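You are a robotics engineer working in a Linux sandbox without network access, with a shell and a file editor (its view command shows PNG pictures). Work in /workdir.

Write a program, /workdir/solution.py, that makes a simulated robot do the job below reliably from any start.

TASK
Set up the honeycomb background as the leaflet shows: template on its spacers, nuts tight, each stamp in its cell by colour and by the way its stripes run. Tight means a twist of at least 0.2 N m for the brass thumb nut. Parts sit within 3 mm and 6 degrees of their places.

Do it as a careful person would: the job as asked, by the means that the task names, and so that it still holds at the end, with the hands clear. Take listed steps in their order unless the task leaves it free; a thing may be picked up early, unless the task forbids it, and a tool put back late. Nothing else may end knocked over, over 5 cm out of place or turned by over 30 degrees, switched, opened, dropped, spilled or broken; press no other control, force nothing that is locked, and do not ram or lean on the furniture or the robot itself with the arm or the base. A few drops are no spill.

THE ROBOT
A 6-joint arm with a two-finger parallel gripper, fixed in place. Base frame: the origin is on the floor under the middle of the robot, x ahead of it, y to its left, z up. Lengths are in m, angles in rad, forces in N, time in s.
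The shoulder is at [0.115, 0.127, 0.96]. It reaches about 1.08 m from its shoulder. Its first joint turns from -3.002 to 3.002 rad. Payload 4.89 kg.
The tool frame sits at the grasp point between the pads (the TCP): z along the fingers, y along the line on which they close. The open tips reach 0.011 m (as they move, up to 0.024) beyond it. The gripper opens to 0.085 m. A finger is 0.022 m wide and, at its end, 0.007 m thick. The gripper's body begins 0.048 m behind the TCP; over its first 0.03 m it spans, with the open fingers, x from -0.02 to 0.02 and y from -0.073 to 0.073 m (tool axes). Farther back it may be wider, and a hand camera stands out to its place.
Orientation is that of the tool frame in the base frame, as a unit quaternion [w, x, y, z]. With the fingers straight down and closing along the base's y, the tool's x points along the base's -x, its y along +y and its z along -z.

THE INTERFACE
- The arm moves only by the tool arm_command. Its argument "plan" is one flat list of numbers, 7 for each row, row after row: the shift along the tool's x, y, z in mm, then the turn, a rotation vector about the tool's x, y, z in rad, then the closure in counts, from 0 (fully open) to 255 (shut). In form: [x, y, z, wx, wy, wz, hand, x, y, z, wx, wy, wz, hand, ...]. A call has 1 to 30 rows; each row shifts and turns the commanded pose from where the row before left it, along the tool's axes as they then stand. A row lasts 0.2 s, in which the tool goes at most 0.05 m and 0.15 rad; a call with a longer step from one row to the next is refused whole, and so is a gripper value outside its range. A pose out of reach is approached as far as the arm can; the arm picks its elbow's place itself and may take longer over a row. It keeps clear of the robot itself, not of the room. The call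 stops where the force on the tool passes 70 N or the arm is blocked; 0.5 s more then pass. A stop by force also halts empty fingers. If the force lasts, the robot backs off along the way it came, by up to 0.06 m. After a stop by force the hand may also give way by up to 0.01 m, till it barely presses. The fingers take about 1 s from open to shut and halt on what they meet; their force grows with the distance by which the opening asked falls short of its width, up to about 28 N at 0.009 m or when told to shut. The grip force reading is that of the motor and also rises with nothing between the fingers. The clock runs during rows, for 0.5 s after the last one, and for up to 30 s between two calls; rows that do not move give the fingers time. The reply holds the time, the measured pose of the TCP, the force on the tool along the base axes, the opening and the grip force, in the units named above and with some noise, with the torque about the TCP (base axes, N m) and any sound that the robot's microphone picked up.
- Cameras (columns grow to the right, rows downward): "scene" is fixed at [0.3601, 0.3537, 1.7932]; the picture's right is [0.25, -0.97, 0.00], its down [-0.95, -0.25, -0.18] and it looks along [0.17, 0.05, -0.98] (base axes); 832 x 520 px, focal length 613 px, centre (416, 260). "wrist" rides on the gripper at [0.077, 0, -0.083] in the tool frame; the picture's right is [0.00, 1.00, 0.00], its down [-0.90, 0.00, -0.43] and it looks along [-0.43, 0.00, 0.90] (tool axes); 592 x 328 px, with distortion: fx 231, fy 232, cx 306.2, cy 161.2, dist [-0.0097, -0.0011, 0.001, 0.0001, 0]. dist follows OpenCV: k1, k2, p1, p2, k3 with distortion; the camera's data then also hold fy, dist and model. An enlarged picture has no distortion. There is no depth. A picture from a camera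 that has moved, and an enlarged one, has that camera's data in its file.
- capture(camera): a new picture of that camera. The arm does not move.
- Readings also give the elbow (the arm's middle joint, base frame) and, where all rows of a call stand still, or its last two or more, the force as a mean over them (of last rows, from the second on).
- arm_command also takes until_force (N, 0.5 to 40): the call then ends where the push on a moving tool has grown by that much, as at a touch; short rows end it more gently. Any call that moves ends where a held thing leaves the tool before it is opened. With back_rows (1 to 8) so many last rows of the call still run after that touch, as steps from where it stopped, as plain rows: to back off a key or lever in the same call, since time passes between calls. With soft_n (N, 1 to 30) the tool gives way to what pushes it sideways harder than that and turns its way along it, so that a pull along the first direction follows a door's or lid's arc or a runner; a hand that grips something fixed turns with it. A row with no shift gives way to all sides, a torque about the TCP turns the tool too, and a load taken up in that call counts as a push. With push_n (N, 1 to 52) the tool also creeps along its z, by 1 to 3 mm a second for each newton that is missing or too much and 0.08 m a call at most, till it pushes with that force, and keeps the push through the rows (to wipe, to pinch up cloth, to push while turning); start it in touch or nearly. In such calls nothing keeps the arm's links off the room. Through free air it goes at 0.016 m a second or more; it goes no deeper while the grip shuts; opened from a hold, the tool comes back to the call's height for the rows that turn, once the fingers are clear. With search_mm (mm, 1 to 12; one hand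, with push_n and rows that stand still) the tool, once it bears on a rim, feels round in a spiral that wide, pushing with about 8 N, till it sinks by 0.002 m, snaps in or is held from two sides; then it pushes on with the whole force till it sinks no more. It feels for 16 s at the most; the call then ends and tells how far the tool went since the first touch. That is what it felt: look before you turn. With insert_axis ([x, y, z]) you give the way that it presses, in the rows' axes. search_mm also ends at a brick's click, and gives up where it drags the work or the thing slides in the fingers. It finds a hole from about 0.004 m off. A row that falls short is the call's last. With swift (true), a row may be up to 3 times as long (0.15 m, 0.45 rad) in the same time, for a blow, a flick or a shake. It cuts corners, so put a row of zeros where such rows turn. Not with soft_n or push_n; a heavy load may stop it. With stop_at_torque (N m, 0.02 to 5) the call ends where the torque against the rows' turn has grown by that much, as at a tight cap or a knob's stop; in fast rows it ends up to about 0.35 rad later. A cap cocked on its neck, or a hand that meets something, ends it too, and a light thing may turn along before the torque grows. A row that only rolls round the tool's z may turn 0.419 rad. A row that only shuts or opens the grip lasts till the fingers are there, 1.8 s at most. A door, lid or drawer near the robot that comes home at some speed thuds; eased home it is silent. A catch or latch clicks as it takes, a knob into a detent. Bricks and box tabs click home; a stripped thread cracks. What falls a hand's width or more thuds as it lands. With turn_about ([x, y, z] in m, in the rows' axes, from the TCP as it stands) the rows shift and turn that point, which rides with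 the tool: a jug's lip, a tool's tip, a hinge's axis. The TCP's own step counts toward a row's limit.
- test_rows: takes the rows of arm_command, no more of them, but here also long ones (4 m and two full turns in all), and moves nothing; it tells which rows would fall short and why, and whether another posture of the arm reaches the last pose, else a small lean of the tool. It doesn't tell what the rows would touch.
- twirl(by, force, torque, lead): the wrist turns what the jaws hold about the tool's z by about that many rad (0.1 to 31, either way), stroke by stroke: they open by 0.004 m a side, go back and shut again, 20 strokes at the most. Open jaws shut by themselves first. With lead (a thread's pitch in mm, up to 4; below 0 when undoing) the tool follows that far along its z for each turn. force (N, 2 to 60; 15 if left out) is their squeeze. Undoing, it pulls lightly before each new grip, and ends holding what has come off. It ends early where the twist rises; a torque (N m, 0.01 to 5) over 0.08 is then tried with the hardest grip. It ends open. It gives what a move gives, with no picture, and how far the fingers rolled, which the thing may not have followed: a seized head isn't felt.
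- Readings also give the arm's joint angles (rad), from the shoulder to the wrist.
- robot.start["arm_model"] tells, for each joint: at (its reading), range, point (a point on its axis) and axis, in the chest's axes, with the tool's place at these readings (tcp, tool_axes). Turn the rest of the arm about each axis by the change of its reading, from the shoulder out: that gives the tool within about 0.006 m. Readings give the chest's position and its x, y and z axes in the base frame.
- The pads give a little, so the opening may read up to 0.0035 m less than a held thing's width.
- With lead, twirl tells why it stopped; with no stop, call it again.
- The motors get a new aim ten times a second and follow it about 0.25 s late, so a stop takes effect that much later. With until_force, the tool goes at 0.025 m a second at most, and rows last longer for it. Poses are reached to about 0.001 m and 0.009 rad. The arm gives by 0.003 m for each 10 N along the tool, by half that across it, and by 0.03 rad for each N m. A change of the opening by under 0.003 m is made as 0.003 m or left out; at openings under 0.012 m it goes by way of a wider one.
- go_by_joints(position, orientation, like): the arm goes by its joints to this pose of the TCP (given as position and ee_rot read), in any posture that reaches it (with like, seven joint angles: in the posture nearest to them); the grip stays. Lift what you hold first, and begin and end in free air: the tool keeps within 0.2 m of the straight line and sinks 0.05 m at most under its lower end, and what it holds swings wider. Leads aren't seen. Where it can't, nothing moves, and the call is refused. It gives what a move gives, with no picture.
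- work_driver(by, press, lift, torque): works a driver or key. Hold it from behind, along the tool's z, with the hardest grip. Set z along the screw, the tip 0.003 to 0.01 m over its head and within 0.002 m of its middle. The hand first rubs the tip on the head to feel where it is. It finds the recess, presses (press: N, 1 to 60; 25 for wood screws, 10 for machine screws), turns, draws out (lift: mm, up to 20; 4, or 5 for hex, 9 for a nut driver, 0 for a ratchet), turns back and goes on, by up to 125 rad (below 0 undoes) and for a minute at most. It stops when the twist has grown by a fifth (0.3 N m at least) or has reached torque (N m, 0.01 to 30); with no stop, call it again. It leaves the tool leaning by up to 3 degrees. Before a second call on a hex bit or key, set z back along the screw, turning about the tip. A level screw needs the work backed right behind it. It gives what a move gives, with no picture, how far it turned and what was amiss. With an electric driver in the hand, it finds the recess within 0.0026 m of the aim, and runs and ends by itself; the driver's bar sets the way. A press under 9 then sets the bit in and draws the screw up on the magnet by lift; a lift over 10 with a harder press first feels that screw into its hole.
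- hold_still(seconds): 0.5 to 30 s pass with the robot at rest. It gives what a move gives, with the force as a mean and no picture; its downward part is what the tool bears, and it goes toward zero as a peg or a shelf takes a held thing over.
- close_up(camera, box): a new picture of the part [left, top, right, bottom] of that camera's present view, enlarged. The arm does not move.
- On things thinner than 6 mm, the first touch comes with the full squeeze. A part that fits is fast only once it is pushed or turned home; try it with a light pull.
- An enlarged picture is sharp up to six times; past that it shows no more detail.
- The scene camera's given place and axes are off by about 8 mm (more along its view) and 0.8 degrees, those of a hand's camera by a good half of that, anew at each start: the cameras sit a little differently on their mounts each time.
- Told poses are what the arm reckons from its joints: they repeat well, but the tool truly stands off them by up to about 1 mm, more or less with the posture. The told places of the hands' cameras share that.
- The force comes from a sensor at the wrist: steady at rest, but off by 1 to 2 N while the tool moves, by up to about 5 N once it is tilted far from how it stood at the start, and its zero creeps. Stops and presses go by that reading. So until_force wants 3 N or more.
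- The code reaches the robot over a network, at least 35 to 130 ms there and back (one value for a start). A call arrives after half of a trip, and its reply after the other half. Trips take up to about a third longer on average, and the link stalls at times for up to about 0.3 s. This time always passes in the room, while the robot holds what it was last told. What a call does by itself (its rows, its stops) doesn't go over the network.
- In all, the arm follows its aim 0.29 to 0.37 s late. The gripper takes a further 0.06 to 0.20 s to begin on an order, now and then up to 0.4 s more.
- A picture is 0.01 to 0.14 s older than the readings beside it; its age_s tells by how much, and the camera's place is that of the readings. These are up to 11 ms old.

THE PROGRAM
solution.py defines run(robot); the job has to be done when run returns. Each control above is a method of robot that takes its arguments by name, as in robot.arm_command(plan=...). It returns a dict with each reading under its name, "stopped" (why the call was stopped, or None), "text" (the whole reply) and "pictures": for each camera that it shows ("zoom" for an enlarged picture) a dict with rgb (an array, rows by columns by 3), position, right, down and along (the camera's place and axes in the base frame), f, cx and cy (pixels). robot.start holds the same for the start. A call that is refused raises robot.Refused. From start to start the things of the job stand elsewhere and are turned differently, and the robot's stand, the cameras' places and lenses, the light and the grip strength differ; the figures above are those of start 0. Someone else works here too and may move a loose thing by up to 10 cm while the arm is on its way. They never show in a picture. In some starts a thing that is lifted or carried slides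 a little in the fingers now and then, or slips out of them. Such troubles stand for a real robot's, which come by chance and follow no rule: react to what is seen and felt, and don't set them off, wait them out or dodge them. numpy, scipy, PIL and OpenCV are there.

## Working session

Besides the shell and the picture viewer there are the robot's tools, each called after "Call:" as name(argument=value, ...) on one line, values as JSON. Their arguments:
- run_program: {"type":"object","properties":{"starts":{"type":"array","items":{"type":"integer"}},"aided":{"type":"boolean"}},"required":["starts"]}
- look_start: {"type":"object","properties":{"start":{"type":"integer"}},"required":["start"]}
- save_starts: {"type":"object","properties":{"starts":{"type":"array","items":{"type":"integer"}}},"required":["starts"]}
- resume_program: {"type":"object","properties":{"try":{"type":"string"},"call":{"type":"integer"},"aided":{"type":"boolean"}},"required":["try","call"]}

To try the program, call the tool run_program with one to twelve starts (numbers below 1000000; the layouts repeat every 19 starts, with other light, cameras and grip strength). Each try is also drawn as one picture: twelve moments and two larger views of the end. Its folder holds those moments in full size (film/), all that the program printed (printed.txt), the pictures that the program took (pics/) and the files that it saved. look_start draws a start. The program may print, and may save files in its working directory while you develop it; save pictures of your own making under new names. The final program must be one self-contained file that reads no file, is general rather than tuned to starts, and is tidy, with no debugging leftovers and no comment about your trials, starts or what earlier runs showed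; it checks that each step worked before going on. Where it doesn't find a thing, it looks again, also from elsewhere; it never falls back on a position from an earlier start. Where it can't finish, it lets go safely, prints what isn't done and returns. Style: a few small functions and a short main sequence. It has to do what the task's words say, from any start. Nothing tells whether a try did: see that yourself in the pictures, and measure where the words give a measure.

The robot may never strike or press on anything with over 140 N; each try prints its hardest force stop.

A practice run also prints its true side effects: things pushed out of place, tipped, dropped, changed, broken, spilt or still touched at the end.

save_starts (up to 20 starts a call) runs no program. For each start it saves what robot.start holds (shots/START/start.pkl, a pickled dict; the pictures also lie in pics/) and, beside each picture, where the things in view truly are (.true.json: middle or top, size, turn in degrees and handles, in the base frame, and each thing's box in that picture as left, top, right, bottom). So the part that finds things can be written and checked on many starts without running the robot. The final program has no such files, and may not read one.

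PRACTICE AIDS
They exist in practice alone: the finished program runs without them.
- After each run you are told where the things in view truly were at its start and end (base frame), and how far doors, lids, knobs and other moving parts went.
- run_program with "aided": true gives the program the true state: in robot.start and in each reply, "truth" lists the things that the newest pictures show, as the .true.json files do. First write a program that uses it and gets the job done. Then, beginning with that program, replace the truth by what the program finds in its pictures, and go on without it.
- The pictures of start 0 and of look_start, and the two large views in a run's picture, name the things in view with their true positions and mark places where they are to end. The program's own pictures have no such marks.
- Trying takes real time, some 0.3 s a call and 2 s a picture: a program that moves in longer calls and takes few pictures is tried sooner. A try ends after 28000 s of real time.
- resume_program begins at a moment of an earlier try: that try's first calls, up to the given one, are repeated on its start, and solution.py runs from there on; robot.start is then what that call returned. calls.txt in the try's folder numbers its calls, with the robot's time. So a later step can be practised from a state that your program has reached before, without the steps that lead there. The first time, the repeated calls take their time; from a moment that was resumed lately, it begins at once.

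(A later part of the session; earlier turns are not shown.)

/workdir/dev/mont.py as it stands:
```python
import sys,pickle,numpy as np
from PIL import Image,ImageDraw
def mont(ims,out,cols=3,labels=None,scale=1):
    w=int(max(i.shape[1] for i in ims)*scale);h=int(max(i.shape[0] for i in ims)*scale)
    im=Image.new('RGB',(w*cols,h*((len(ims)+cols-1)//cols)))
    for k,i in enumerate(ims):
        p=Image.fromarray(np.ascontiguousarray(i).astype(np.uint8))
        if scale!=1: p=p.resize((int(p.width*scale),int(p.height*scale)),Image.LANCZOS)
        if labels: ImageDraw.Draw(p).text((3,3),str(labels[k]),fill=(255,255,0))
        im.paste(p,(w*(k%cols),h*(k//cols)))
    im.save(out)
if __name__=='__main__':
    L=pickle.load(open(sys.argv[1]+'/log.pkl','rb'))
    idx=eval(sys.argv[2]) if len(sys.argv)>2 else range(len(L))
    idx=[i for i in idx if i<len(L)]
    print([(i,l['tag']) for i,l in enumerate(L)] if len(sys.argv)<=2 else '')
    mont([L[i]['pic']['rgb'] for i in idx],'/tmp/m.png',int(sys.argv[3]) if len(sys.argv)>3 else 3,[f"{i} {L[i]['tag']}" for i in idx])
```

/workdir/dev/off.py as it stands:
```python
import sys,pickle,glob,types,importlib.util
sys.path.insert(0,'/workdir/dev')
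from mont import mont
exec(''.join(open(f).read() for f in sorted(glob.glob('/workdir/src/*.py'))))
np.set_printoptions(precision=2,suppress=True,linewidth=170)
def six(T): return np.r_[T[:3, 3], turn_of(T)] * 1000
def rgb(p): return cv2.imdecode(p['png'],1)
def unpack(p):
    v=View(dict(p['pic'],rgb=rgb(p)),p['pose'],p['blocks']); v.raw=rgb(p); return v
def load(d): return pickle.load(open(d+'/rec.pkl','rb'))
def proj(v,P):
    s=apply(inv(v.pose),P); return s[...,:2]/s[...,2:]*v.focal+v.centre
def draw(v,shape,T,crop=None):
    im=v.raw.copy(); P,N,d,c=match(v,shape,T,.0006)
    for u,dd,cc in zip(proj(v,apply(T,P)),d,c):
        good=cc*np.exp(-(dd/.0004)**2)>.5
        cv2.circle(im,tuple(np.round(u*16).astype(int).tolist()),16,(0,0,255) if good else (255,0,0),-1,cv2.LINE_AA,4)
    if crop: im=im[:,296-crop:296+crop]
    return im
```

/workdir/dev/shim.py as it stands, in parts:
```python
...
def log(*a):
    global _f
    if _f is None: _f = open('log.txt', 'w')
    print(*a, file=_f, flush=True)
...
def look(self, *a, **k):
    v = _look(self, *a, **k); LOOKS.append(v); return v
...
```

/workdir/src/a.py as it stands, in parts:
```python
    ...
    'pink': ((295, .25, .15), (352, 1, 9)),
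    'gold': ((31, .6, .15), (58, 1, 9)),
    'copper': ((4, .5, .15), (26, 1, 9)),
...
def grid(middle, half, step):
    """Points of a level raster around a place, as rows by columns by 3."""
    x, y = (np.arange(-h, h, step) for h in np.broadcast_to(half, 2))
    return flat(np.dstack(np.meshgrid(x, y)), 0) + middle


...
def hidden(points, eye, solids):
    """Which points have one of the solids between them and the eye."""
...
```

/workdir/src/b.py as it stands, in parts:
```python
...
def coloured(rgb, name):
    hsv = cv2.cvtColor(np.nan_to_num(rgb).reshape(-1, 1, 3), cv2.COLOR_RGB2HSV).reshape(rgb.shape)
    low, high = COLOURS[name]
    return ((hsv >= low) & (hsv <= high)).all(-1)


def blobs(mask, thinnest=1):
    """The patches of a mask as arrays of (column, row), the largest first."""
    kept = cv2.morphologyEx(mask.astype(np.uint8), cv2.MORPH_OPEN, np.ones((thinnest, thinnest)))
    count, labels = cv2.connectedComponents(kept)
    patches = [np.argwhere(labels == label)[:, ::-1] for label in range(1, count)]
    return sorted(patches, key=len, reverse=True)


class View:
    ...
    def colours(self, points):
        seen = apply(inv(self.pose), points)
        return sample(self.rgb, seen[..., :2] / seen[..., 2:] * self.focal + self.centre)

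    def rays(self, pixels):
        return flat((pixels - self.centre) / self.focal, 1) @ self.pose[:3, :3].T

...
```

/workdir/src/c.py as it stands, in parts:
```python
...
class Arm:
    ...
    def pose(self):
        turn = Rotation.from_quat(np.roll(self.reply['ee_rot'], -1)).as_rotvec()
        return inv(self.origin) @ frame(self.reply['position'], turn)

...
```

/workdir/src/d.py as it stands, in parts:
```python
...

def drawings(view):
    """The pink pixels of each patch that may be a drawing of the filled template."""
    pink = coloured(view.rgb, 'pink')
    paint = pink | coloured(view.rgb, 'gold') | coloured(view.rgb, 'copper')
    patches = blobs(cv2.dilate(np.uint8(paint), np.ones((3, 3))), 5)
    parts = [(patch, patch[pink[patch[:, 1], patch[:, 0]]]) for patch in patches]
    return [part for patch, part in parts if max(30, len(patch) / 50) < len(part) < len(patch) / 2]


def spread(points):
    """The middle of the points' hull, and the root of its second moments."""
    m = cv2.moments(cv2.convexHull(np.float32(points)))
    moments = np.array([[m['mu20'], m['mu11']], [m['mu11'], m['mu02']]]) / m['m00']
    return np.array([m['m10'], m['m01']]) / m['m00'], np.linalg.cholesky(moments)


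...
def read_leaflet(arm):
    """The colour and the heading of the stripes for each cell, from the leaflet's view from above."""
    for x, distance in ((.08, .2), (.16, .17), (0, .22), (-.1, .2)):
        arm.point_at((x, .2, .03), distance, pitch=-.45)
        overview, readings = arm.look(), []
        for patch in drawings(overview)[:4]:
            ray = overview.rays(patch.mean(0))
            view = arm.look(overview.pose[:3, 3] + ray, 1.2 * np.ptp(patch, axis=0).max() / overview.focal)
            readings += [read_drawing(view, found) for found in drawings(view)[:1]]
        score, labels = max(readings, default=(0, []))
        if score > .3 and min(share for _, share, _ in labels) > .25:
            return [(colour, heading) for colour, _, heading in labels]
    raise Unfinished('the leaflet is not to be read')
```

Call:
run_program(starts=[117], aided=true)

```text
start 117: the program ran to its end; ended at 80 s after 72 calls; force stops 0; side effects: none; picture: runs/013_start117/film.png
truly, at the start (base frame, m): honeycomb template middle [0.346, 0.863, 0.761], turned -45.0 degrees; white spacer middle [0.142, 0.75, 0.749], turned 142.0 degrees; white spacer middle [0.231, 0.776, 0.754], turned 70.0 degrees; gold hexagon stamp middle [0.661, 0.534, 0.774], turned -40.0 degrees; copper hexagon stamp middle [0.694, 0.605, 0.774], turned 20.0 degrees; striped hexagon stamp middle [0.665, 0.431, 0.774], turned -45.0 degrees; copper hexagon stamp middle [0.714, 0.481, 0.774], turned -33.0 degrees; gold hexagon stamp middle [0.764, 0.53, 0.774], turned -49.0 degrees; gold hexagon stamp middle [0.852, 0.354, 0.765], turned -104.0 degrees; copper hexagon stamp middle [0.776, 0.405, 0.774], turned 62.0 degrees; striped hexagon stamp middle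 [0.817, 0.477, 0.774], turned -45.0 degrees; copper hexagon stamp middle [0.561, 0.402, 0.774], turned -136.0 degrees; gold hexagon stamp middle [0.63, 0.484, 0.774], turned 130.0 degrees; brass thumb nut middle [0.231, 0.661, 0.753], turned -40.0 degrees; brass thumb nut middle [0.366, 0.616, 0.757], turned 123.0 degrees; green project board middle [0.502, 0.643, 0.748], turned -45.0 degrees
truly, at the end (base frame, m): honeycomb template middle [0.346, 0.863, 0.761], turned -45.0 degrees; white spacer middle [0.142, 0.75, 0.749], turned 142.0 degrees; white spacer middle [0.231, 0.776, 0.754], turned 70.0 degrees; gold hexagon stamp middle [0.661, 0.534, 0.774], turned -40.0 degrees; copper hexagon stamp middle [0.694, 0.605, 0.774], turned 20.0 degrees; striped hexagon stamp middle [0.665, 0.431, 0.774], turned -45.0 degrees; copper hexagon stamp middle [0.714, 0.481, 0.774], turned -33.0 degrees; gold hexagon stamp middle [0.764, 0.53, 0.774], turned -49.0 degrees; gold hexagon stamp middle [0.852, 0.354, 0.765], turned -104.0 degrees; copper hexagon stamp middle [0.776, 0.405, 0.774], turned 62.0 degrees; striped hexagon stamp middle [0.817, 0.477, 0.774], turned -45.0 degrees; copper hexagon stamp middle [0.561, 0.402, 0.774], turned -136.0 degrees; gold hexagon stamp middle [0.63, 0.484, 0.774], turned 130.0 degrees; brass thumb nut middle [0.231, 0.661, 0.753], turned -40.0 degrees; brass thumb nut middle [0.366, 0.616, 0.757], turned 123.0 degrees
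```

```bash
cd /workdir; cut -c1-250 runs/013_start117/log.txt
```

```text
board [ 541.8   685.7   762.68    0.      0.   -793.78]
cal [ -2.71   2.64 -10.16  -5.43  -6.62  -1.84] [ 9.79 -0.34 11.47  0.    0.   -3.38] 0.98154634
paper [ 534.98  674.96  760.17    0.      0.   -786.83]
drawing 0.11 [('copper', 0.54, -60), ('gold', 0.39, 60), ('teal', 0.54, 60), ('copper', 0.22, -60), ('gold', 0.33, -60), ('gold', 0.79, 60), ('copper', 0.55, 60), ('teal', 0.29, 0), ('copper', 0.35, 60), ('gold', 0.23, 60)]
drawing 0.89 [('gold', 0.98, -60), ('copper', 1.0, 60), ('teal', 0.98, 60), ('copper', 0.92, 0), ('gold', 1.0, -60), ('gold', 1.0, -60), ('copper', 0.97, -60), ('teal', 0.87, 0), ('copper', 1.0, -60), ('gold', 0.97, -60)]
[('gold', -1.0471975511965976), ('copper', 1.0471975511965976), ('teal', 1.0471975511965976), ('copper', 0), ('gold', -1.0471975511965976), ('gold', -1.0471975511965976), ('copper', -1.0471975511965976), ('teal', 0), ('copper', -1.0471975511965976), 
truth offset [1.59 1.04 0.17]
time 79.8
```

Call:
run_program(starts=[114,118,124,125,126,127,131], aided=true)

```text
start 114: the program ran to its end; ended at 86 s after 72 calls; force stops 0; side effects: none; picture: runs/014_start114/film.png
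truly, at the start (base frame, m): honeycomb template middle [0.382, 0.686, 0.761], turned -45.0 degrees; white spacer middle [0.223, 0.612, 0.754], turned 73.0 degrees; white spacer middle [0.233, 0.545, 0.754], turned 137.0 degrees; gold hexagon stamp middle [0.697, 0.357, 0.774], turned -40.0 degrees; copper hexagon stamp middle [0.746, 0.407, 0.774], turned -54.0 degrees; striped hexagon stamp middle [0.7, 0.255, 0.774], turned -45.0 degrees; copper hexagon stamp middle [0.75, 0.304, 0.774], turned -33.0 degrees; gold hexagon stamp middle [0.799, 0.354, 0.774], turned -49.0 degrees; gold hexagon stamp middle [0.753, 0.202, 0.774], turned -40.0 degrees; copper hexagon stamp middle [0.814, 0.233, 0.774], turned -39.0 degrees; striped hexagon stamp middle [0.852, 0.301, 0.774], turned -45.0 degrees; copper hexagon stamp middle [0.606, 0.204, 0.774], turned 53.0 degrees; gold hexagon stamp middle [0.647, 0.308, 0.774], turned -49.0 degrees; brass thumb nut middle [0.355, 0.571, 0.757], turned 96.0 degrees; brass thumb nut middle [0.355, 0.393, 0.753], turned 126.0 degrees; green project board middle [0.537, 0.467, 0.748], turned -45.0 degrees
truly, at the end (base frame, m): honeycomb template middle [0.382, 0.686, 0.761], turned -45.0 degrees; white spacer middle [0.223, 0.612, 0.754], turned 73.0 degrees; white spacer middle [0.233, 0.545, 0.754], turned 137.0 degrees; gold hexagon stamp middle [0.697, 0.357, 0.774], turned -40.0 degrees; copper hexagon stamp middle [0.746, 0.407, 0.774], turned -54.0 degrees; striped hexagon stamp middle [0.7, 0.255, 0.774], turned -45.0 degrees; copper hexagon stamp middle [0.75, 0.304, 0.774], turned -33.0 degrees; gold hexagon stamp middle [0.799, 0.354, 0.774], turned -49.0 degrees; gold hexagon stamp middle [0.753, 0.202, 0.774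], turned -40.0 degrees; copper hexagon stamp middle [0.814, 0.233, 0.774], turned -39.0 degrees; striped hexagon stamp middle [0.852, 0.301, 0.774], turned -45.0 degrees; copper hexagon stamp middle [0.606, 0.204, 0.774], turned 53.0 degrees; gold hexagon stamp middle [0.647, 0.308, 0.774], turned -49.0 degrees; brass thumb nut middle [0.355, 0.571, 0.757], turned 96.0 degrees; brass thumb nut middle [0.355, 0.393, 0.753], turned 126.0 degrees; stamp platform middle [0.569, 0.499, 0.77], turned -45.0 degrees

start 118: the program ran to its end; ended at 85 s after 72 calls; force stops 0; side effects: none; picture: runs/014_start118/film.png
truly, at the start (base frame, m): honeycomb template middle [0.382, 0.686, 0.761], turned -45.0 degrees; white spacer middle [0.261, 0.619, 0.754], turned -101.0 degrees; white spacer middle [0.247, 0.549, 0.754], turned -4.0 degrees; gold hexagon stamp middle [0.697, 0.357, 0.774], turned -40.0 degrees; copper hexagon stamp middle [0.74, 0.444, 0.774], turned 125.0 degrees; striped hexagon stamp middle [0.7, 0.255, 0.774], turned -45.0 degrees; copper hexagon stamp middle [0.75, 0.304, 0.774], turned -33.0 degrees; gold hexagon stamp middle [0.799, 0.354, 0.774], turned -49.0 degrees; gold hexagon stamp middle [0.872, 0.179, 0.765], turned 20.0 degrees; copper hexagon stamp middle [0.803, 0.251, 0.774], turned -54.0 degrees; striped hexagon stamp middle [0.852, 0.301, 0.774], turned -45.0 degrees; copper hexagon stamp middle [0.631, 0.224, 0.774], turned -18.0 degrees; gold hexagon stamp middle [0.647, 0.308, 0.774], turned -49.0 degrees; brass thumb nut middle [0.281, 0.478, 0.752], turned 14.0 degrees; brass thumb nut middle [0.385, 0.46, 0.757], turned -118.0 degrees
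truly, at the end (base frame, m): honeycomb template middle [0.382, 0.686, 0.761], turned -45.0 degrees; white spacer middle [0.261, 0.619, 0.754], turned -101.0 degrees; white spacer middle [0.247, 0.549, 0.754], turned -4.0 degrees; gold hexagon stamp middle [0.697, 0.357, 0.774], turned -40.0 degrees; copper hexagon stamp middle [0.74, 0.444, 0.774], turned 125.0 degrees; striped hexagon stamp middle [0.7, 0.255, 0.774], turned -45.0 degrees; copper hexagon stamp middle [0.75, 0.304, 0.774], turned -33.0 degrees; gold hexagon stamp middle [0.799, 0.354, 0.774], turned -49.0 degrees; gold hexagon stamp middle [0.872, 0.179, 0.765], turned 20.0 degrees; copper hexagon stamp middle [0.803, 0.251, 0.774], turned -54.0 degrees; striped hexagon stamp middle [0.852, 0.301, 0.774], turned -45.0 degrees; copper hexagon stamp middle [0.631, 0.224, 0.774], turned -18.0 degrees; gold hexagon stamp middle [0.647, 0.308, 0.774], turned -49.0 degrees; brass thumb nut middle [0.281, 0.478, 0.752], turned 14.0 degrees; brass thumb nut middle [0.385, 0.46, 0.757], turned -118.0 degrees

start 124: the program ran to its end; ended at 85 s after 87 calls; force stops 0; side effects: none; picture: runs/014_start124/film.png
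truly, at the start (base frame, m): honeycomb template middle [0.346, 0.721, 0.761], turned -45.0 degrees; white spacer middle [0.167, 0.584, 0.749], turned -32.0 degrees; white spacer middle [0.26, 0.571, 0.754], turned 9.0 degrees; gold hexagon stamp middle [0.661, 0.392, 0.774], turned -40.0 degrees; copper hexagon stamp middle [0.717, 0.468, 0.774], turned -19.0 degrees; striped hexagon stamp middle [0.623, 0.268, 0.774], turned 44.0 degrees; copper hexagon stamp middle [0.715, 0.327, 0.774], turned 58.0 degrees; gold hexagon stamp middle [0.764, 0.366, 0.774], turned -161.0 degrees; gold hexagon stamp middle [0.857, 0.216, 0.765], turned 48.0 degrees; copper hexagon stamp middle [0.767, 0.286, 0.774], turned -54.0 degrees; striped hexagon stamp middle [0.817, 0.336, 0.774], turned -45.0 degrees; copper hexagon stamp middle [0.529, 0.218, 0.769], turned -10.0 degrees; gold hexagon stamp middle [0.612, 0.343, 0.774], turned -49.0 degrees; brass thumb nut middle [0.24, 0.517, 0.75], turned 111.0 degrees; brass thumb nut middle [0.32, 0.452, 0.757], turned 60.0 degrees; green project board middle [0.502, 0.502, 0.748], turned -45.0 degrees
truly, at the end (base frame, m): honeycomb template middle [0.346, 0.721, 0.761], turned -45.0 degrees; white spacer middle [0.167, 0.584, 0.749], turned -32.0 degrees; white spacer middle [0.26, 0.571, 0.754], turned 9.0 degrees; gold hexagon stamp middle [0.661, 0.392, 0.774], turned -40.0 degrees; copper hexagon stamp middle [0.717, 0.468, 0.774], turned -19.0 degrees; striped hexagon stamp middle [0.623, 0.268, 0.774], turned 44.0 degrees; copper hexagon stamp middle [0.715, 0.327, 0.774], turned 58.0 degrees; gold hexagon stamp middle [0.764, 0.366, 0.774], turned -161.0 degrees; gold hexagon stamp middle [0.857, 0.216, 0.765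], turned 48.0 degrees; copper hexagon stamp middle [0.767, 0.286, 0.774], turned -54.0 degrees; striped hexagon stamp middle [0.817, 0.336, 0.774], turned -45.0 degrees; copper hexagon stamp middle [0.529, 0.218, 0.769], turned -10.0 degrees; gold hexagon stamp middle [0.612, 0.343, 0.774], turned -49.0 degrees; brass thumb nut middle [0.24, 0.517, 0.75], turned 111.0 degrees; brass thumb nut middle [0.32, 0.452, 0.757], turned 60.0 degrees

start 125: the program ran to its end; ended at 81 s after 72 calls; force stops 0; side effects: none; picture: runs/014_start125/film.png
truly, at the start (base frame, m): honeycomb template middle [0.417, 0.651, 0.761], turned -45.0 degrees; white spacer middle [0.258, 0.61, 0.754], turned 1.0 degrees; white spacer middle [0.273, 0.522, 0.754], turned -77.0 degrees; gold hexagon stamp middle [0.74, 0.354, 0.774], turned -150.0 degrees; copper hexagon stamp middle [0.785, 0.396, 0.774], turned -14.0 degrees; striped hexagon stamp middle [0.729, 0.19, 0.774], turned -86.0 degrees; copper hexagon stamp middle [0.785, 0.269, 0.774], turned -33.0 degrees; gold hexagon stamp middle [0.834, 0.318, 0.774], turned -49.0 degrees; gold hexagon stamp middle [0.848, 0.125, 0.769], turned -94.0 degrees; copper hexagon stamp middle [0.853, 0.216, 0.774], turned -36.0 degrees; striped hexagon stamp middle [0.887, 0.265, 0.774], turned -45.0 degrees; copper hexagon stamp middle [0.642, 0.154, 0.774], turned -52.0 degrees; gold hexagon stamp middle [0.682, 0.272, 0.774], turned -49.0 degrees; brass thumb nut middle [0.323, 0.429, 0.749], turned -117.0 degrees; brass thumb nut middle [0.379, 0.371, 0.748], turned 141.0 degrees; green project board middle [0.573, 0.431, 0.748], turned -45.0 degrees
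truly, at the end (base frame, m): honeycomb template middle [0.417, 0.651, 0.761], turned -45.0 degrees; white spacer middle [0.258, 0.61, 0.754], turned 1.0 degrees; white spacer middle [0.273, 0.522, 0.754], turned -77.0 degrees; gold hexagon stamp middle [0.74, 0.354, 0.774], turned -150.0 degrees; copper hexagon stamp middle [0.785, 0.396, 0.774], turned -14.0 degrees; striped hexagon stamp middle [0.729, 0.19, 0.774], turned -86.0 degrees; copper hexagon stamp middle [0.785, 0.269, 0.774], turned -33.0 degrees; gold hexagon stamp middle [0.834, 0.318, 0.774], turned -49.0 degrees; gold hexagon stamp middle [0.848, 0.125, 0.769], turned -94.0 degrees; copper hexagon stamp middle [0.853, 0.216, 0.774], turned -36.0 degrees; striped hexagon stamp middle [0.887, 0.265, 0.774], turned -45.0 degrees; copper hexagon stamp middle [0.642, 0.154, 0.774], turned -52.0 degrees; gold hexagon stamp middle [0.682, 0.272, 0.774], turned -49.0 degrees; brass thumb nut middle [0.323, 0.429, 0.749], turned -117.0 degrees; brass thumb nut middle [0.379, 0.371, 0.748], turned 141.0 degrees

start 126: the program ran to its end; ended at 76 s after 68 calls; force stops 0; side effects: none; picture: runs/014_start126/film.png
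truly, at the start (base frame, m): honeycomb template middle [0.488, 0.792, 0.761], turned -45.0 degrees; white spacer middle [0.308, 0.688, 0.754], turned -9.0 degrees; white spacer middle [0.371, 0.617, 0.754], turned 27.0 degrees; gold hexagon stamp middle [0.803, 0.463, 0.774], turned -40.0 degrees; copper hexagon stamp middle [0.852, 0.513, 0.774], turned -54.0 degrees; striped hexagon stamp middle [0.831, 0.353, 0.774], turned 149.0 degrees; copper hexagon stamp middle [0.856, 0.41, 0.774], turned -33.0 degrees; gold hexagon stamp middle [0.905, 0.46, 0.774], turned -49.0 degrees; gold hexagon stamp middle [0.921, 0.244, 0.765], turned -156.0 degrees; copper hexagon stamp middle [0.893, 0.333, 0.774], turned 27.0 degrees; striped hexagon stamp middle [0.948, 0.402, 0.774], turned 29.0 degrees; copper hexagon stamp middle [0.65, 0.309, 0.769], turned -119.0 degrees; gold hexagon stamp middle [0.753, 0.414, 0.774], turned -49.0 degrees; brass thumb nut middle [0.43, 0.621, 0.757], turned 50.0 degrees; brass thumb nut middle [0.478, 0.494, 0.752], turned -69.0 degrees; green project board middle [0.643, 0.573, 0.748], turned -45.0 degrees
truly, at the end (base frame, m): honeycomb template middle [0.488, 0.792, 0.761], turned -45.0 degrees; white spacer middle [0.308, 0.688, 0.754], turned -9.0 degrees; white spacer middle [0.371, 0.617, 0.754], turned 27.0 degrees; gold hexagon stamp middle [0.803, 0.463, 0.774], turned -40.0 degrees; copper hexagon stamp middle [0.852, 0.513, 0.774], turned -54.0 degrees; striped hexagon stamp middle [0.831, 0.353, 0.774], turned 149.0 degrees; copper hexagon stamp middle [0.856, 0.41, 0.774], turned -33.0 degrees; gold hexagon stamp middle [0.905, 0.46, 0.774], turned -49.0 degrees; gold hexagon stamp middle [0.921, 0.244, 0.765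], turned -156.0 degrees; copper hexagon stamp middle [0.893, 0.333, 0.774], turned 27.0 degrees; striped hexagon stamp middle [0.948, 0.402, 0.774], turned 29.0 degrees; copper hexagon stamp middle [0.65, 0.309, 0.769], turned -119.0 degrees; gold hexagon stamp middle [0.753, 0.414, 0.774], turned -49.0 degrees; brass thumb nut middle [0.43, 0.621, 0.757], turned 50.0 degrees; brass thumb nut middle [0.478, 0.494, 0.752], turned -69.0 degrees

start 127: the program ran to its end; ended at 80 s after 68 calls; force stops 0; side effects: none; picture: runs/014_start127/film.png
truly, at the start (base frame, m): honeycomb template middle [0.382, 0.827, 0.761], turned -45.0 degrees; white spacer middle [0.175, 0.72, 0.749], turned -44.0 degrees; white spacer middle [0.233, 0.664, 0.745], turned 101.0 degrees; gold hexagon stamp middle [0.679, 0.513, 0.774], turned 177.0 degrees; copper hexagon stamp middle [0.735, 0.578, 0.774], turned -174.0 degrees; striped hexagon stamp middle [0.7, 0.396, 0.774], turned -45.0 degrees; copper hexagon stamp middle [0.75, 0.445, 0.774], turned -33.0 degrees; gold hexagon stamp middle [0.799, 0.495, 0.774], turned -49.0 degrees; gold hexagon stamp middle [0.733, 0.304, 0.774], turned 172.0 degrees; copper hexagon stamp middle [0.803, 0.392, 0.774], turned -54.0 degrees; striped hexagon stamp middle [0.852, 0.442, 0.774], turned -45.0 degrees; copper hexagon stamp middle [0.547, 0.371, 0.774], turned 55.0 degrees; gold hexagon stamp middle [0.651, 0.436, 0.774], turned 131.0 degrees; brass thumb nut middle [0.31, 0.694, 0.757], turned 85.0 degrees; brass thumb nut middle [0.29, 0.601, 0.753], turned -41.0 degrees
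truly, at the end (base frame, m): honeycomb template middle [0.382, 0.827, 0.761], turned -45.0 degrees; white spacer middle [0.175, 0.72, 0.749], turned -44.0 degrees; white spacer middle [0.233, 0.664, 0.745], turned 101.0 degrees; gold hexagon stamp middle [0.679, 0.513, 0.774], turned 177.0 degrees; copper hexagon stamp middle [0.735, 0.578, 0.774], turned -174.0 degrees; striped hexagon stamp middle [0.7, 0.396, 0.774], turned -45.0 degrees; copper hexagon stamp middle [0.75, 0.445, 0.774], turned -33.0 degrees; gold hexagon stamp middle [0.799, 0.495, 0.774], turned -49.0 degrees; gold hexagon stamp middle [0.733, 0.304, 0.774], turned 172.0 degrees; copper hexagon stamp middle [0.803, 0.392, 0.774], turned -54.0 degrees; striped hexagon stamp middle [0.852, 0.442, 0.774], turned -45.0 degrees; copper hexagon stamp middle [0.547, 0.371, 0.774], turned 55.0 degrees; gold hexagon stamp middle [0.651, 0.436, 0.774], turned 131.0 degrees; brass thumb nut middle [0.31, 0.694, 0.757], turned 85.0 degrees; brass thumb nut middle [0.29, 0.601, 0.753], turned -41.0 degrees; green project board middle [0.537, 0.608, 0.748], turned -45.0 degrees

start 131: the program ran to its end; ended at 72 s after 64 calls; force stops 0; side effects: none; picture: runs/014_start131/film.png
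truly, at the start (base frame, m): honeycomb template middle [0.417, 0.651, 0.761], turned -45.0 degrees; white spacer middle [0.194, 0.59, 0.754], turned 67.0 degrees; white spacer middle [0.247, 0.51, 0.749], turned -169.0 degrees; gold hexagon stamp middle [0.75, 0.342, 0.774], turned 178.0 degrees; copper hexagon stamp middle [0.774, 0.406, 0.774], turned -47.0 degrees; striped hexagon stamp middle [0.735, 0.219, 0.774], turned -45.0 degrees; copper hexagon stamp middle [0.785, 0.269, 0.774], turned -33.0 degrees; gold hexagon stamp middle [0.832, 0.329, 0.774], turned -102.0 degrees; gold hexagon stamp middle [0.839, 0.121, 0.769], turned 73.0 degrees; copper hexagon stamp middle [0.838, 0.216, 0.774], turned -54.0 degrees; striped hexagon stamp middle [0.887, 0.265, 0.774], turned -45.0 degrees; copper hexagon stamp middle [0.564, 0.216, 0.774], turned 99.0 degrees; gold hexagon stamp middle [0.672, 0.3, 0.774], turned 108.0 degrees; brass thumb nut middle [0.293, 0.466, 0.752], turned 18.0 degrees; brass thumb nut middle [0.39, 0.383, 0.757], turned 142.0 degrees; green project board middle [0.573, 0.431, 0.748], turned -45.0 degrees
truly, at the end (base frame, m): honeycomb template middle [0.417, 0.651, 0.761], turned -45.0 degrees; white spacer middle [0.194, 0.59, 0.754], turned 67.0 degrees; white spacer middle [0.247, 0.51, 0.749], turned -169.0 degrees; gold hexagon stamp middle [0.75, 0.342, 0.774], turned 178.0 degrees; copper hexagon stamp middle [0.774, 0.406, 0.774], turned -47.0 degrees; striped hexagon stamp middle [0.735, 0.219, 0.774], turned -45.0 degrees; copper hexagon stamp middle [0.785, 0.269, 0.774], turned -33.0 degrees; gold hexagon stamp middle [0.832, 0.329, 0.774], turned -102.0 degrees; gold hexagon stamp middle [0.839, 0.121, 0.769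], turned 73.0 degrees; copper hexagon stamp middle [0.838, 0.216, 0.774], turned -54.0 degrees; striped hexagon stamp middle [0.887, 0.265, 0.774], turned -45.0 degrees; copper hexagon stamp middle [0.564, 0.216, 0.774], turned 99.0 degrees; gold hexagon stamp middle [0.672, 0.3, 0.774], turned 108.0 degrees; brass thumb nut middle [0.293, 0.466, 0.752], turned 18.0 degrees; brass thumb nut middle [0.39, 0.383, 0.757], turned 142.0 degrees
```

```bash
cd /workdir; for d in runs/014_*; do echo $d; grep -v '^\[' $d/log.txt | grep -v '^board' | cut -c1-100 | sed 's/\(drawing [0-9.]*\).*/\1/' | tr '\n' ';'; python3 -c "
import re,sys
l=[x for x in open('$d/log.txt') if x.startswith('[')]
print([(c[0],round(h*57.3)) if c=='teal' else c[0] for c,h in eval(l[0])] if l else None)"; done
```

```text
runs/014_start114
cal [ 0.83  1.29  1.28 -1.89  4.56 -1.16] [-4.53  2.8  -0.6   0.    0.    3.19] 0.979265;paper [ 569.71  498.67  759.72    0.      0.   -785.2 ];drawing 0.87;drawing 0.11;truth offset [ 0.2   0.21 -0.28];time 86.2;['g', 'c', ('t', 60), 'c', 'g', 'g', 'c', ('t', 0), 'c', 'g']
runs/014_start118
cal [-3.83 -3.02 -0.07 -4.69 -3.45 -2.99] [ 7.82 -1.18 -0.12  0.    0.    0.37] 0.933125;paper [ 568.9   499.36  759.59    0.      0.   -784.4 ];drawing 0.89;drawing 0.1;truth offset [-0.87 -0.08 -0.41];time 84.4;['g', 'c', ('t', 60), 'c', 'g', 'g', 'c', ('t', 0), 'c', 'g']
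runs/014_start124
cal [-2.65 -0.1   0.98 -4.97 -2.35 -1.81] [ 5.83  1.26  0.16  0.    0.   -0.55] 0.983857;paper [ 533.95  533.16  759.3     0.      0.   -784.82];drawing 0.11;drawing 0.11;drawing 0.11;drawing 0.11;the leaflet is not to be read;truth offset [ 0.72 -0.08 -0.7 ];time 85.1;None
runs/014_start125
cal [ 0.74 -3.13  4.08 -5.39  2.59 -4.73] [-1.89  1.45 -3.93  0.    0.    5.23] 0.9834295;paper [ 604.23  462.96  758.76    0.      0.   -785.3 ];drawing 0.63;drawing 0.11;truth offset [ 0.35 -0.6  -1.24];time 80.4;['g', 'c', ('t', 60), 'c', 'g', 'g', 'c', ('t', 0), 'c', 'g']
runs/014_start126
cal [ 2.35 -2.99  2.67  1.37 -5.91  0.79] [ 2.56 -3.02 -3.04  0.    0.   -2.1 ] 0.99292266;paper [ 675.94  604.84  759.33    0.      0.   -786.49];drawing 0.86;drawing 0.11;truth offset [ 0.24  0.84 -0.67];time 75.7;['g', 'c', ('t', 60), 'c', 'g', 'g', 'c', ('t', 0), 'c', 'g']
runs/014_start127
cal [-4.99 -0.09 -2.18  9.5   0.42  1.3 ] [ 4.6  -4.92  0.94  0.    0.   -2.74] 0.99340355;paper [ 569.88  639.61  759.8     0.      0.   -786.76];drawing 0.11;drawing 0.61;truth offset [ 0.35  0.71 -0.2 ];time 79.8;['g', 'c', ('t', 60), 'c', 'g', 'g', 'c', ('t', 0), 'c', 'g']
runs/014_start131
cal [ 1.98 -2.77 -0.17 -5.56 -5.56  9.44] [ 0.49 -0.54  0.77  0.    0.   -9.54] 0.9572069;paper [ 604.24  464.27  758.88    0.      0.   -785.48];drawing 0.91;drawing 0.11;truth offset [-0.57  0.38 -1.12];time 72.2;['g', 'c', ('t', 60), 'c', 'g', 'g', 'c', ('t', 0), 'c', 'g']
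```

```bash
cd /workdir; python3 - <<'EOF'
exec(open('/workdir/dev/off.py').read())
ims=[]
for d,i in (('runs/014_start124',0),('runs/014_start124',2),('runs/014_start125',1)):
    v=unpack([r for r in load(d) if r['tag']=='leaflet'][0]['views'][i])
    m=np.zeros_like(v.rgb)
    for n,col in (('pink',(1,0,1)),('gold',(1,1,0)),('copper',(1,.3,0)),('teal',(0,1,1))): m[coloured(v.rgb,n)]=col
    ims+=[v.raw,m*255]
mont(ims,'/tmp/m.png',2)
EOF
```

```text
(no output)
```

View /tmp/m.png

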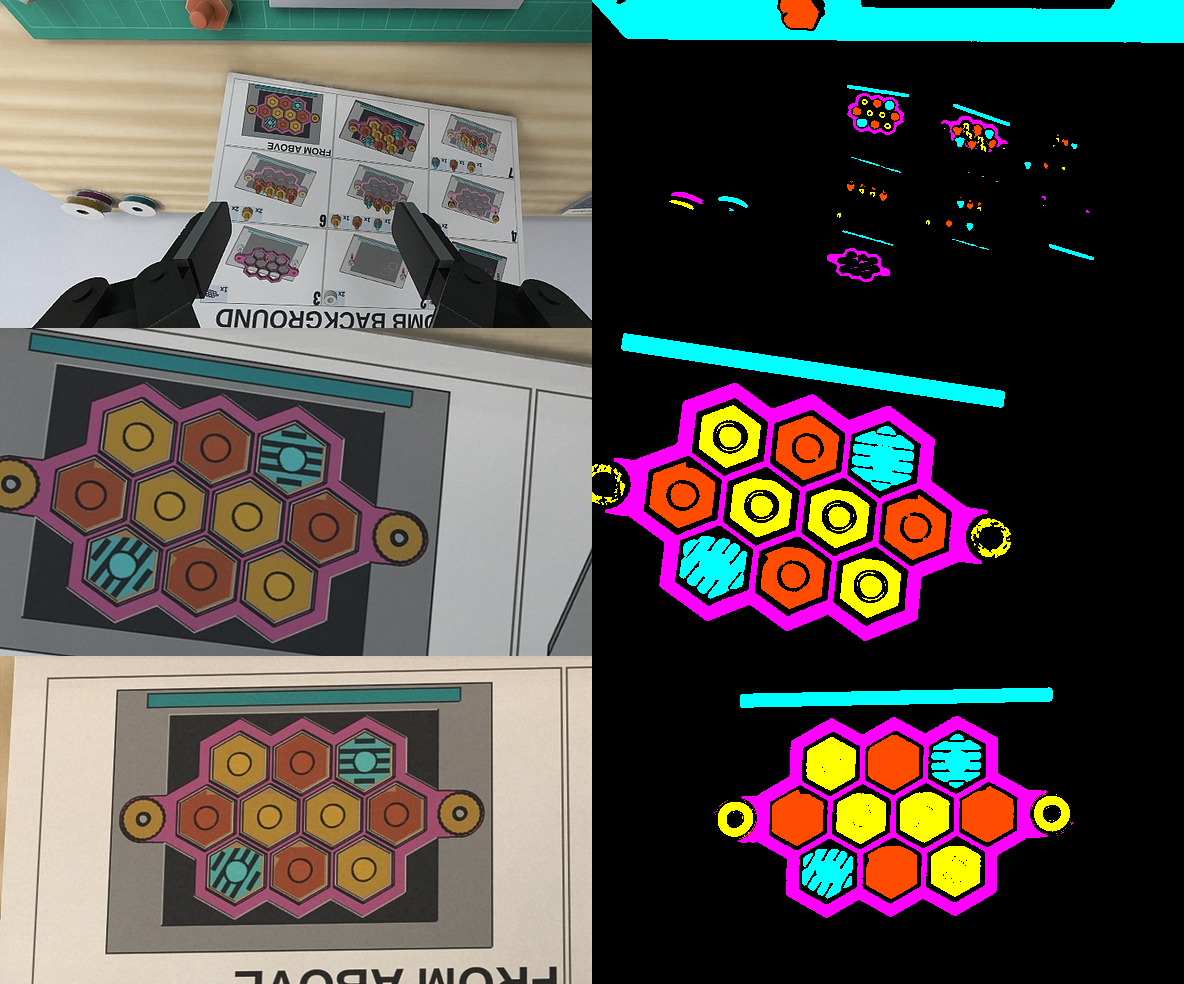

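```bash
cd /workdir; python3 - <<'EOF'
s=open('src/d.py').read()
i=s.index('def drawings'); j=s.index('def spread')
s=s[:i]+'''def drawings(view):
    """The pink patches of a picture, the largest first."""
    joined = cv2.morphologyEx(np.uint8(coloured(view.rgb, 'pink')), cv2.MORPH_CLOSE, np.ones((9, 9)))
    return [patch for patch in blobs(joined) if len(patch) > 60 and np.ptp(patch, axis=0).min() > 12]


'''+s[j:]
s=s.replace('''        overview, readings = arm.look(), []
        for patch in drawings(overview)[:4]:
            ray = overview.rays(patch.mean(0))
            view = arm.look(overview.pose[:3, 3] + ray, 1.2 * np.ptp(patch, axis=0).max() / overview.focal)
            readings += [read_drawing(view, found) for found in drawings(view)[:1]]
        score, labels = max(readings, default=(0, []))
        if score > .3 and min(share for _, share, _ in labels) > .25:
            return [(colour, heading) for colour, _, heading in labels]
''','''        overview = arm.look()
        for patch in drawings(overview)[:5]:
            view = arm.look(overview.pose[:3, 3] + overview.rays(patch.mean(0)), .4)
            for score, labels in (read_drawing(view, found) for found in drawings(view)):
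                if score > .45 and min(share for _, share, _ in labels) > .4:
                    return [(colour, heading) for colour, _, heading in labels]
''')
open('src/d.py','w').write(s)
s=open('src/a.py').read()
s=s.replace("'gold': ((31, .6, .15), (58, 1, 9)),","'gold': ((30, .48, .15), (60, 1, 9)),")
open('src/a.py','w').write(s)
EOF
python3 - <<'EOF'
exec(open('/workdir/dev/off.py').read())
runs=sorted(glob.glob('runs/014_*'))+['runs/013_start117']
for d in runs+['runs/011_start107']:
    out=[]
    for p in [r for r in load(d) if r['tag']=='leaflet'][0]['views'][:3]:
        v=unpack(p); out.append([(len(q),round(float(read_drawing(v,q)[0]),2)) for q in drawings(v)] if v.focal>240 else [len(q) for q in drawings(v)])
    print(d[-3:],out)
ims=[]
for d in runs:
    row=[]
    for r in load(d):
        if r['tag']=='survey':
            v=unpack(r['views'][0]); G=grid((r['x'],-.05,0),(.19,.21),.002); c=np.nan_to_num(v.colours(G)); c[hidden(G,v.pose[:3,3],v.blocks)]*=(1,.3,1); row.append(c[::-1]*255)
    ims.append(np.hstack(row[::-1]))
mont(ims,'/tmp/m.png',2,scale=1.4)
EOF
```

```text
114 [[589, 525, 372], [(13178, 0.87)], [(6056, 0.09), (255, 0.18), (238, 0.0), (190, 0.0)]]
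118 [[578, 568, 333], [(13914, 0.88)], [(6963, 0.09), (295, 0.19), (254, 0.0), (215, 0.0)]]
124 [[1232, 648, 423], [(6264, 0.09), (293, 0.2), (284, 0.0), (208, 0.0)], [(19613, 0.84)]]
125 [[854, 507, 379], [(14048, 0.85)], [(5821, 0.09), (243, 0.19), (243, 0.0), (220, 0.0), (195, 0.0)]]
126 [[1472, 651, 409], [(13489, 0.84)], [(6826, 0.09), (308, 0.19), (284, 0.0), (221, 0.0)]]
127 [[896, 546, 542], [(5243, 0.1), (971, 0.0), (236, 0.0), (235, 0.21), (190, 0.0)], [(14381, 0.84)]]
131 [[633, 616, 407], [(12936, 0.88)], [(8071, 0.09), (372, 0.2), (341, 0.0), (256, 0.0)]]
117 [[671, 583, 500], [(5648, 0.1), (386, 0.0), (249, 0.21), (227, 0.0), (197, 0.0), (181, 0.0)], [(14329, 0.86)]]
107 [[649, 259, 168, 140], [(1763, 0.99), (1424, 0.09)]]
```

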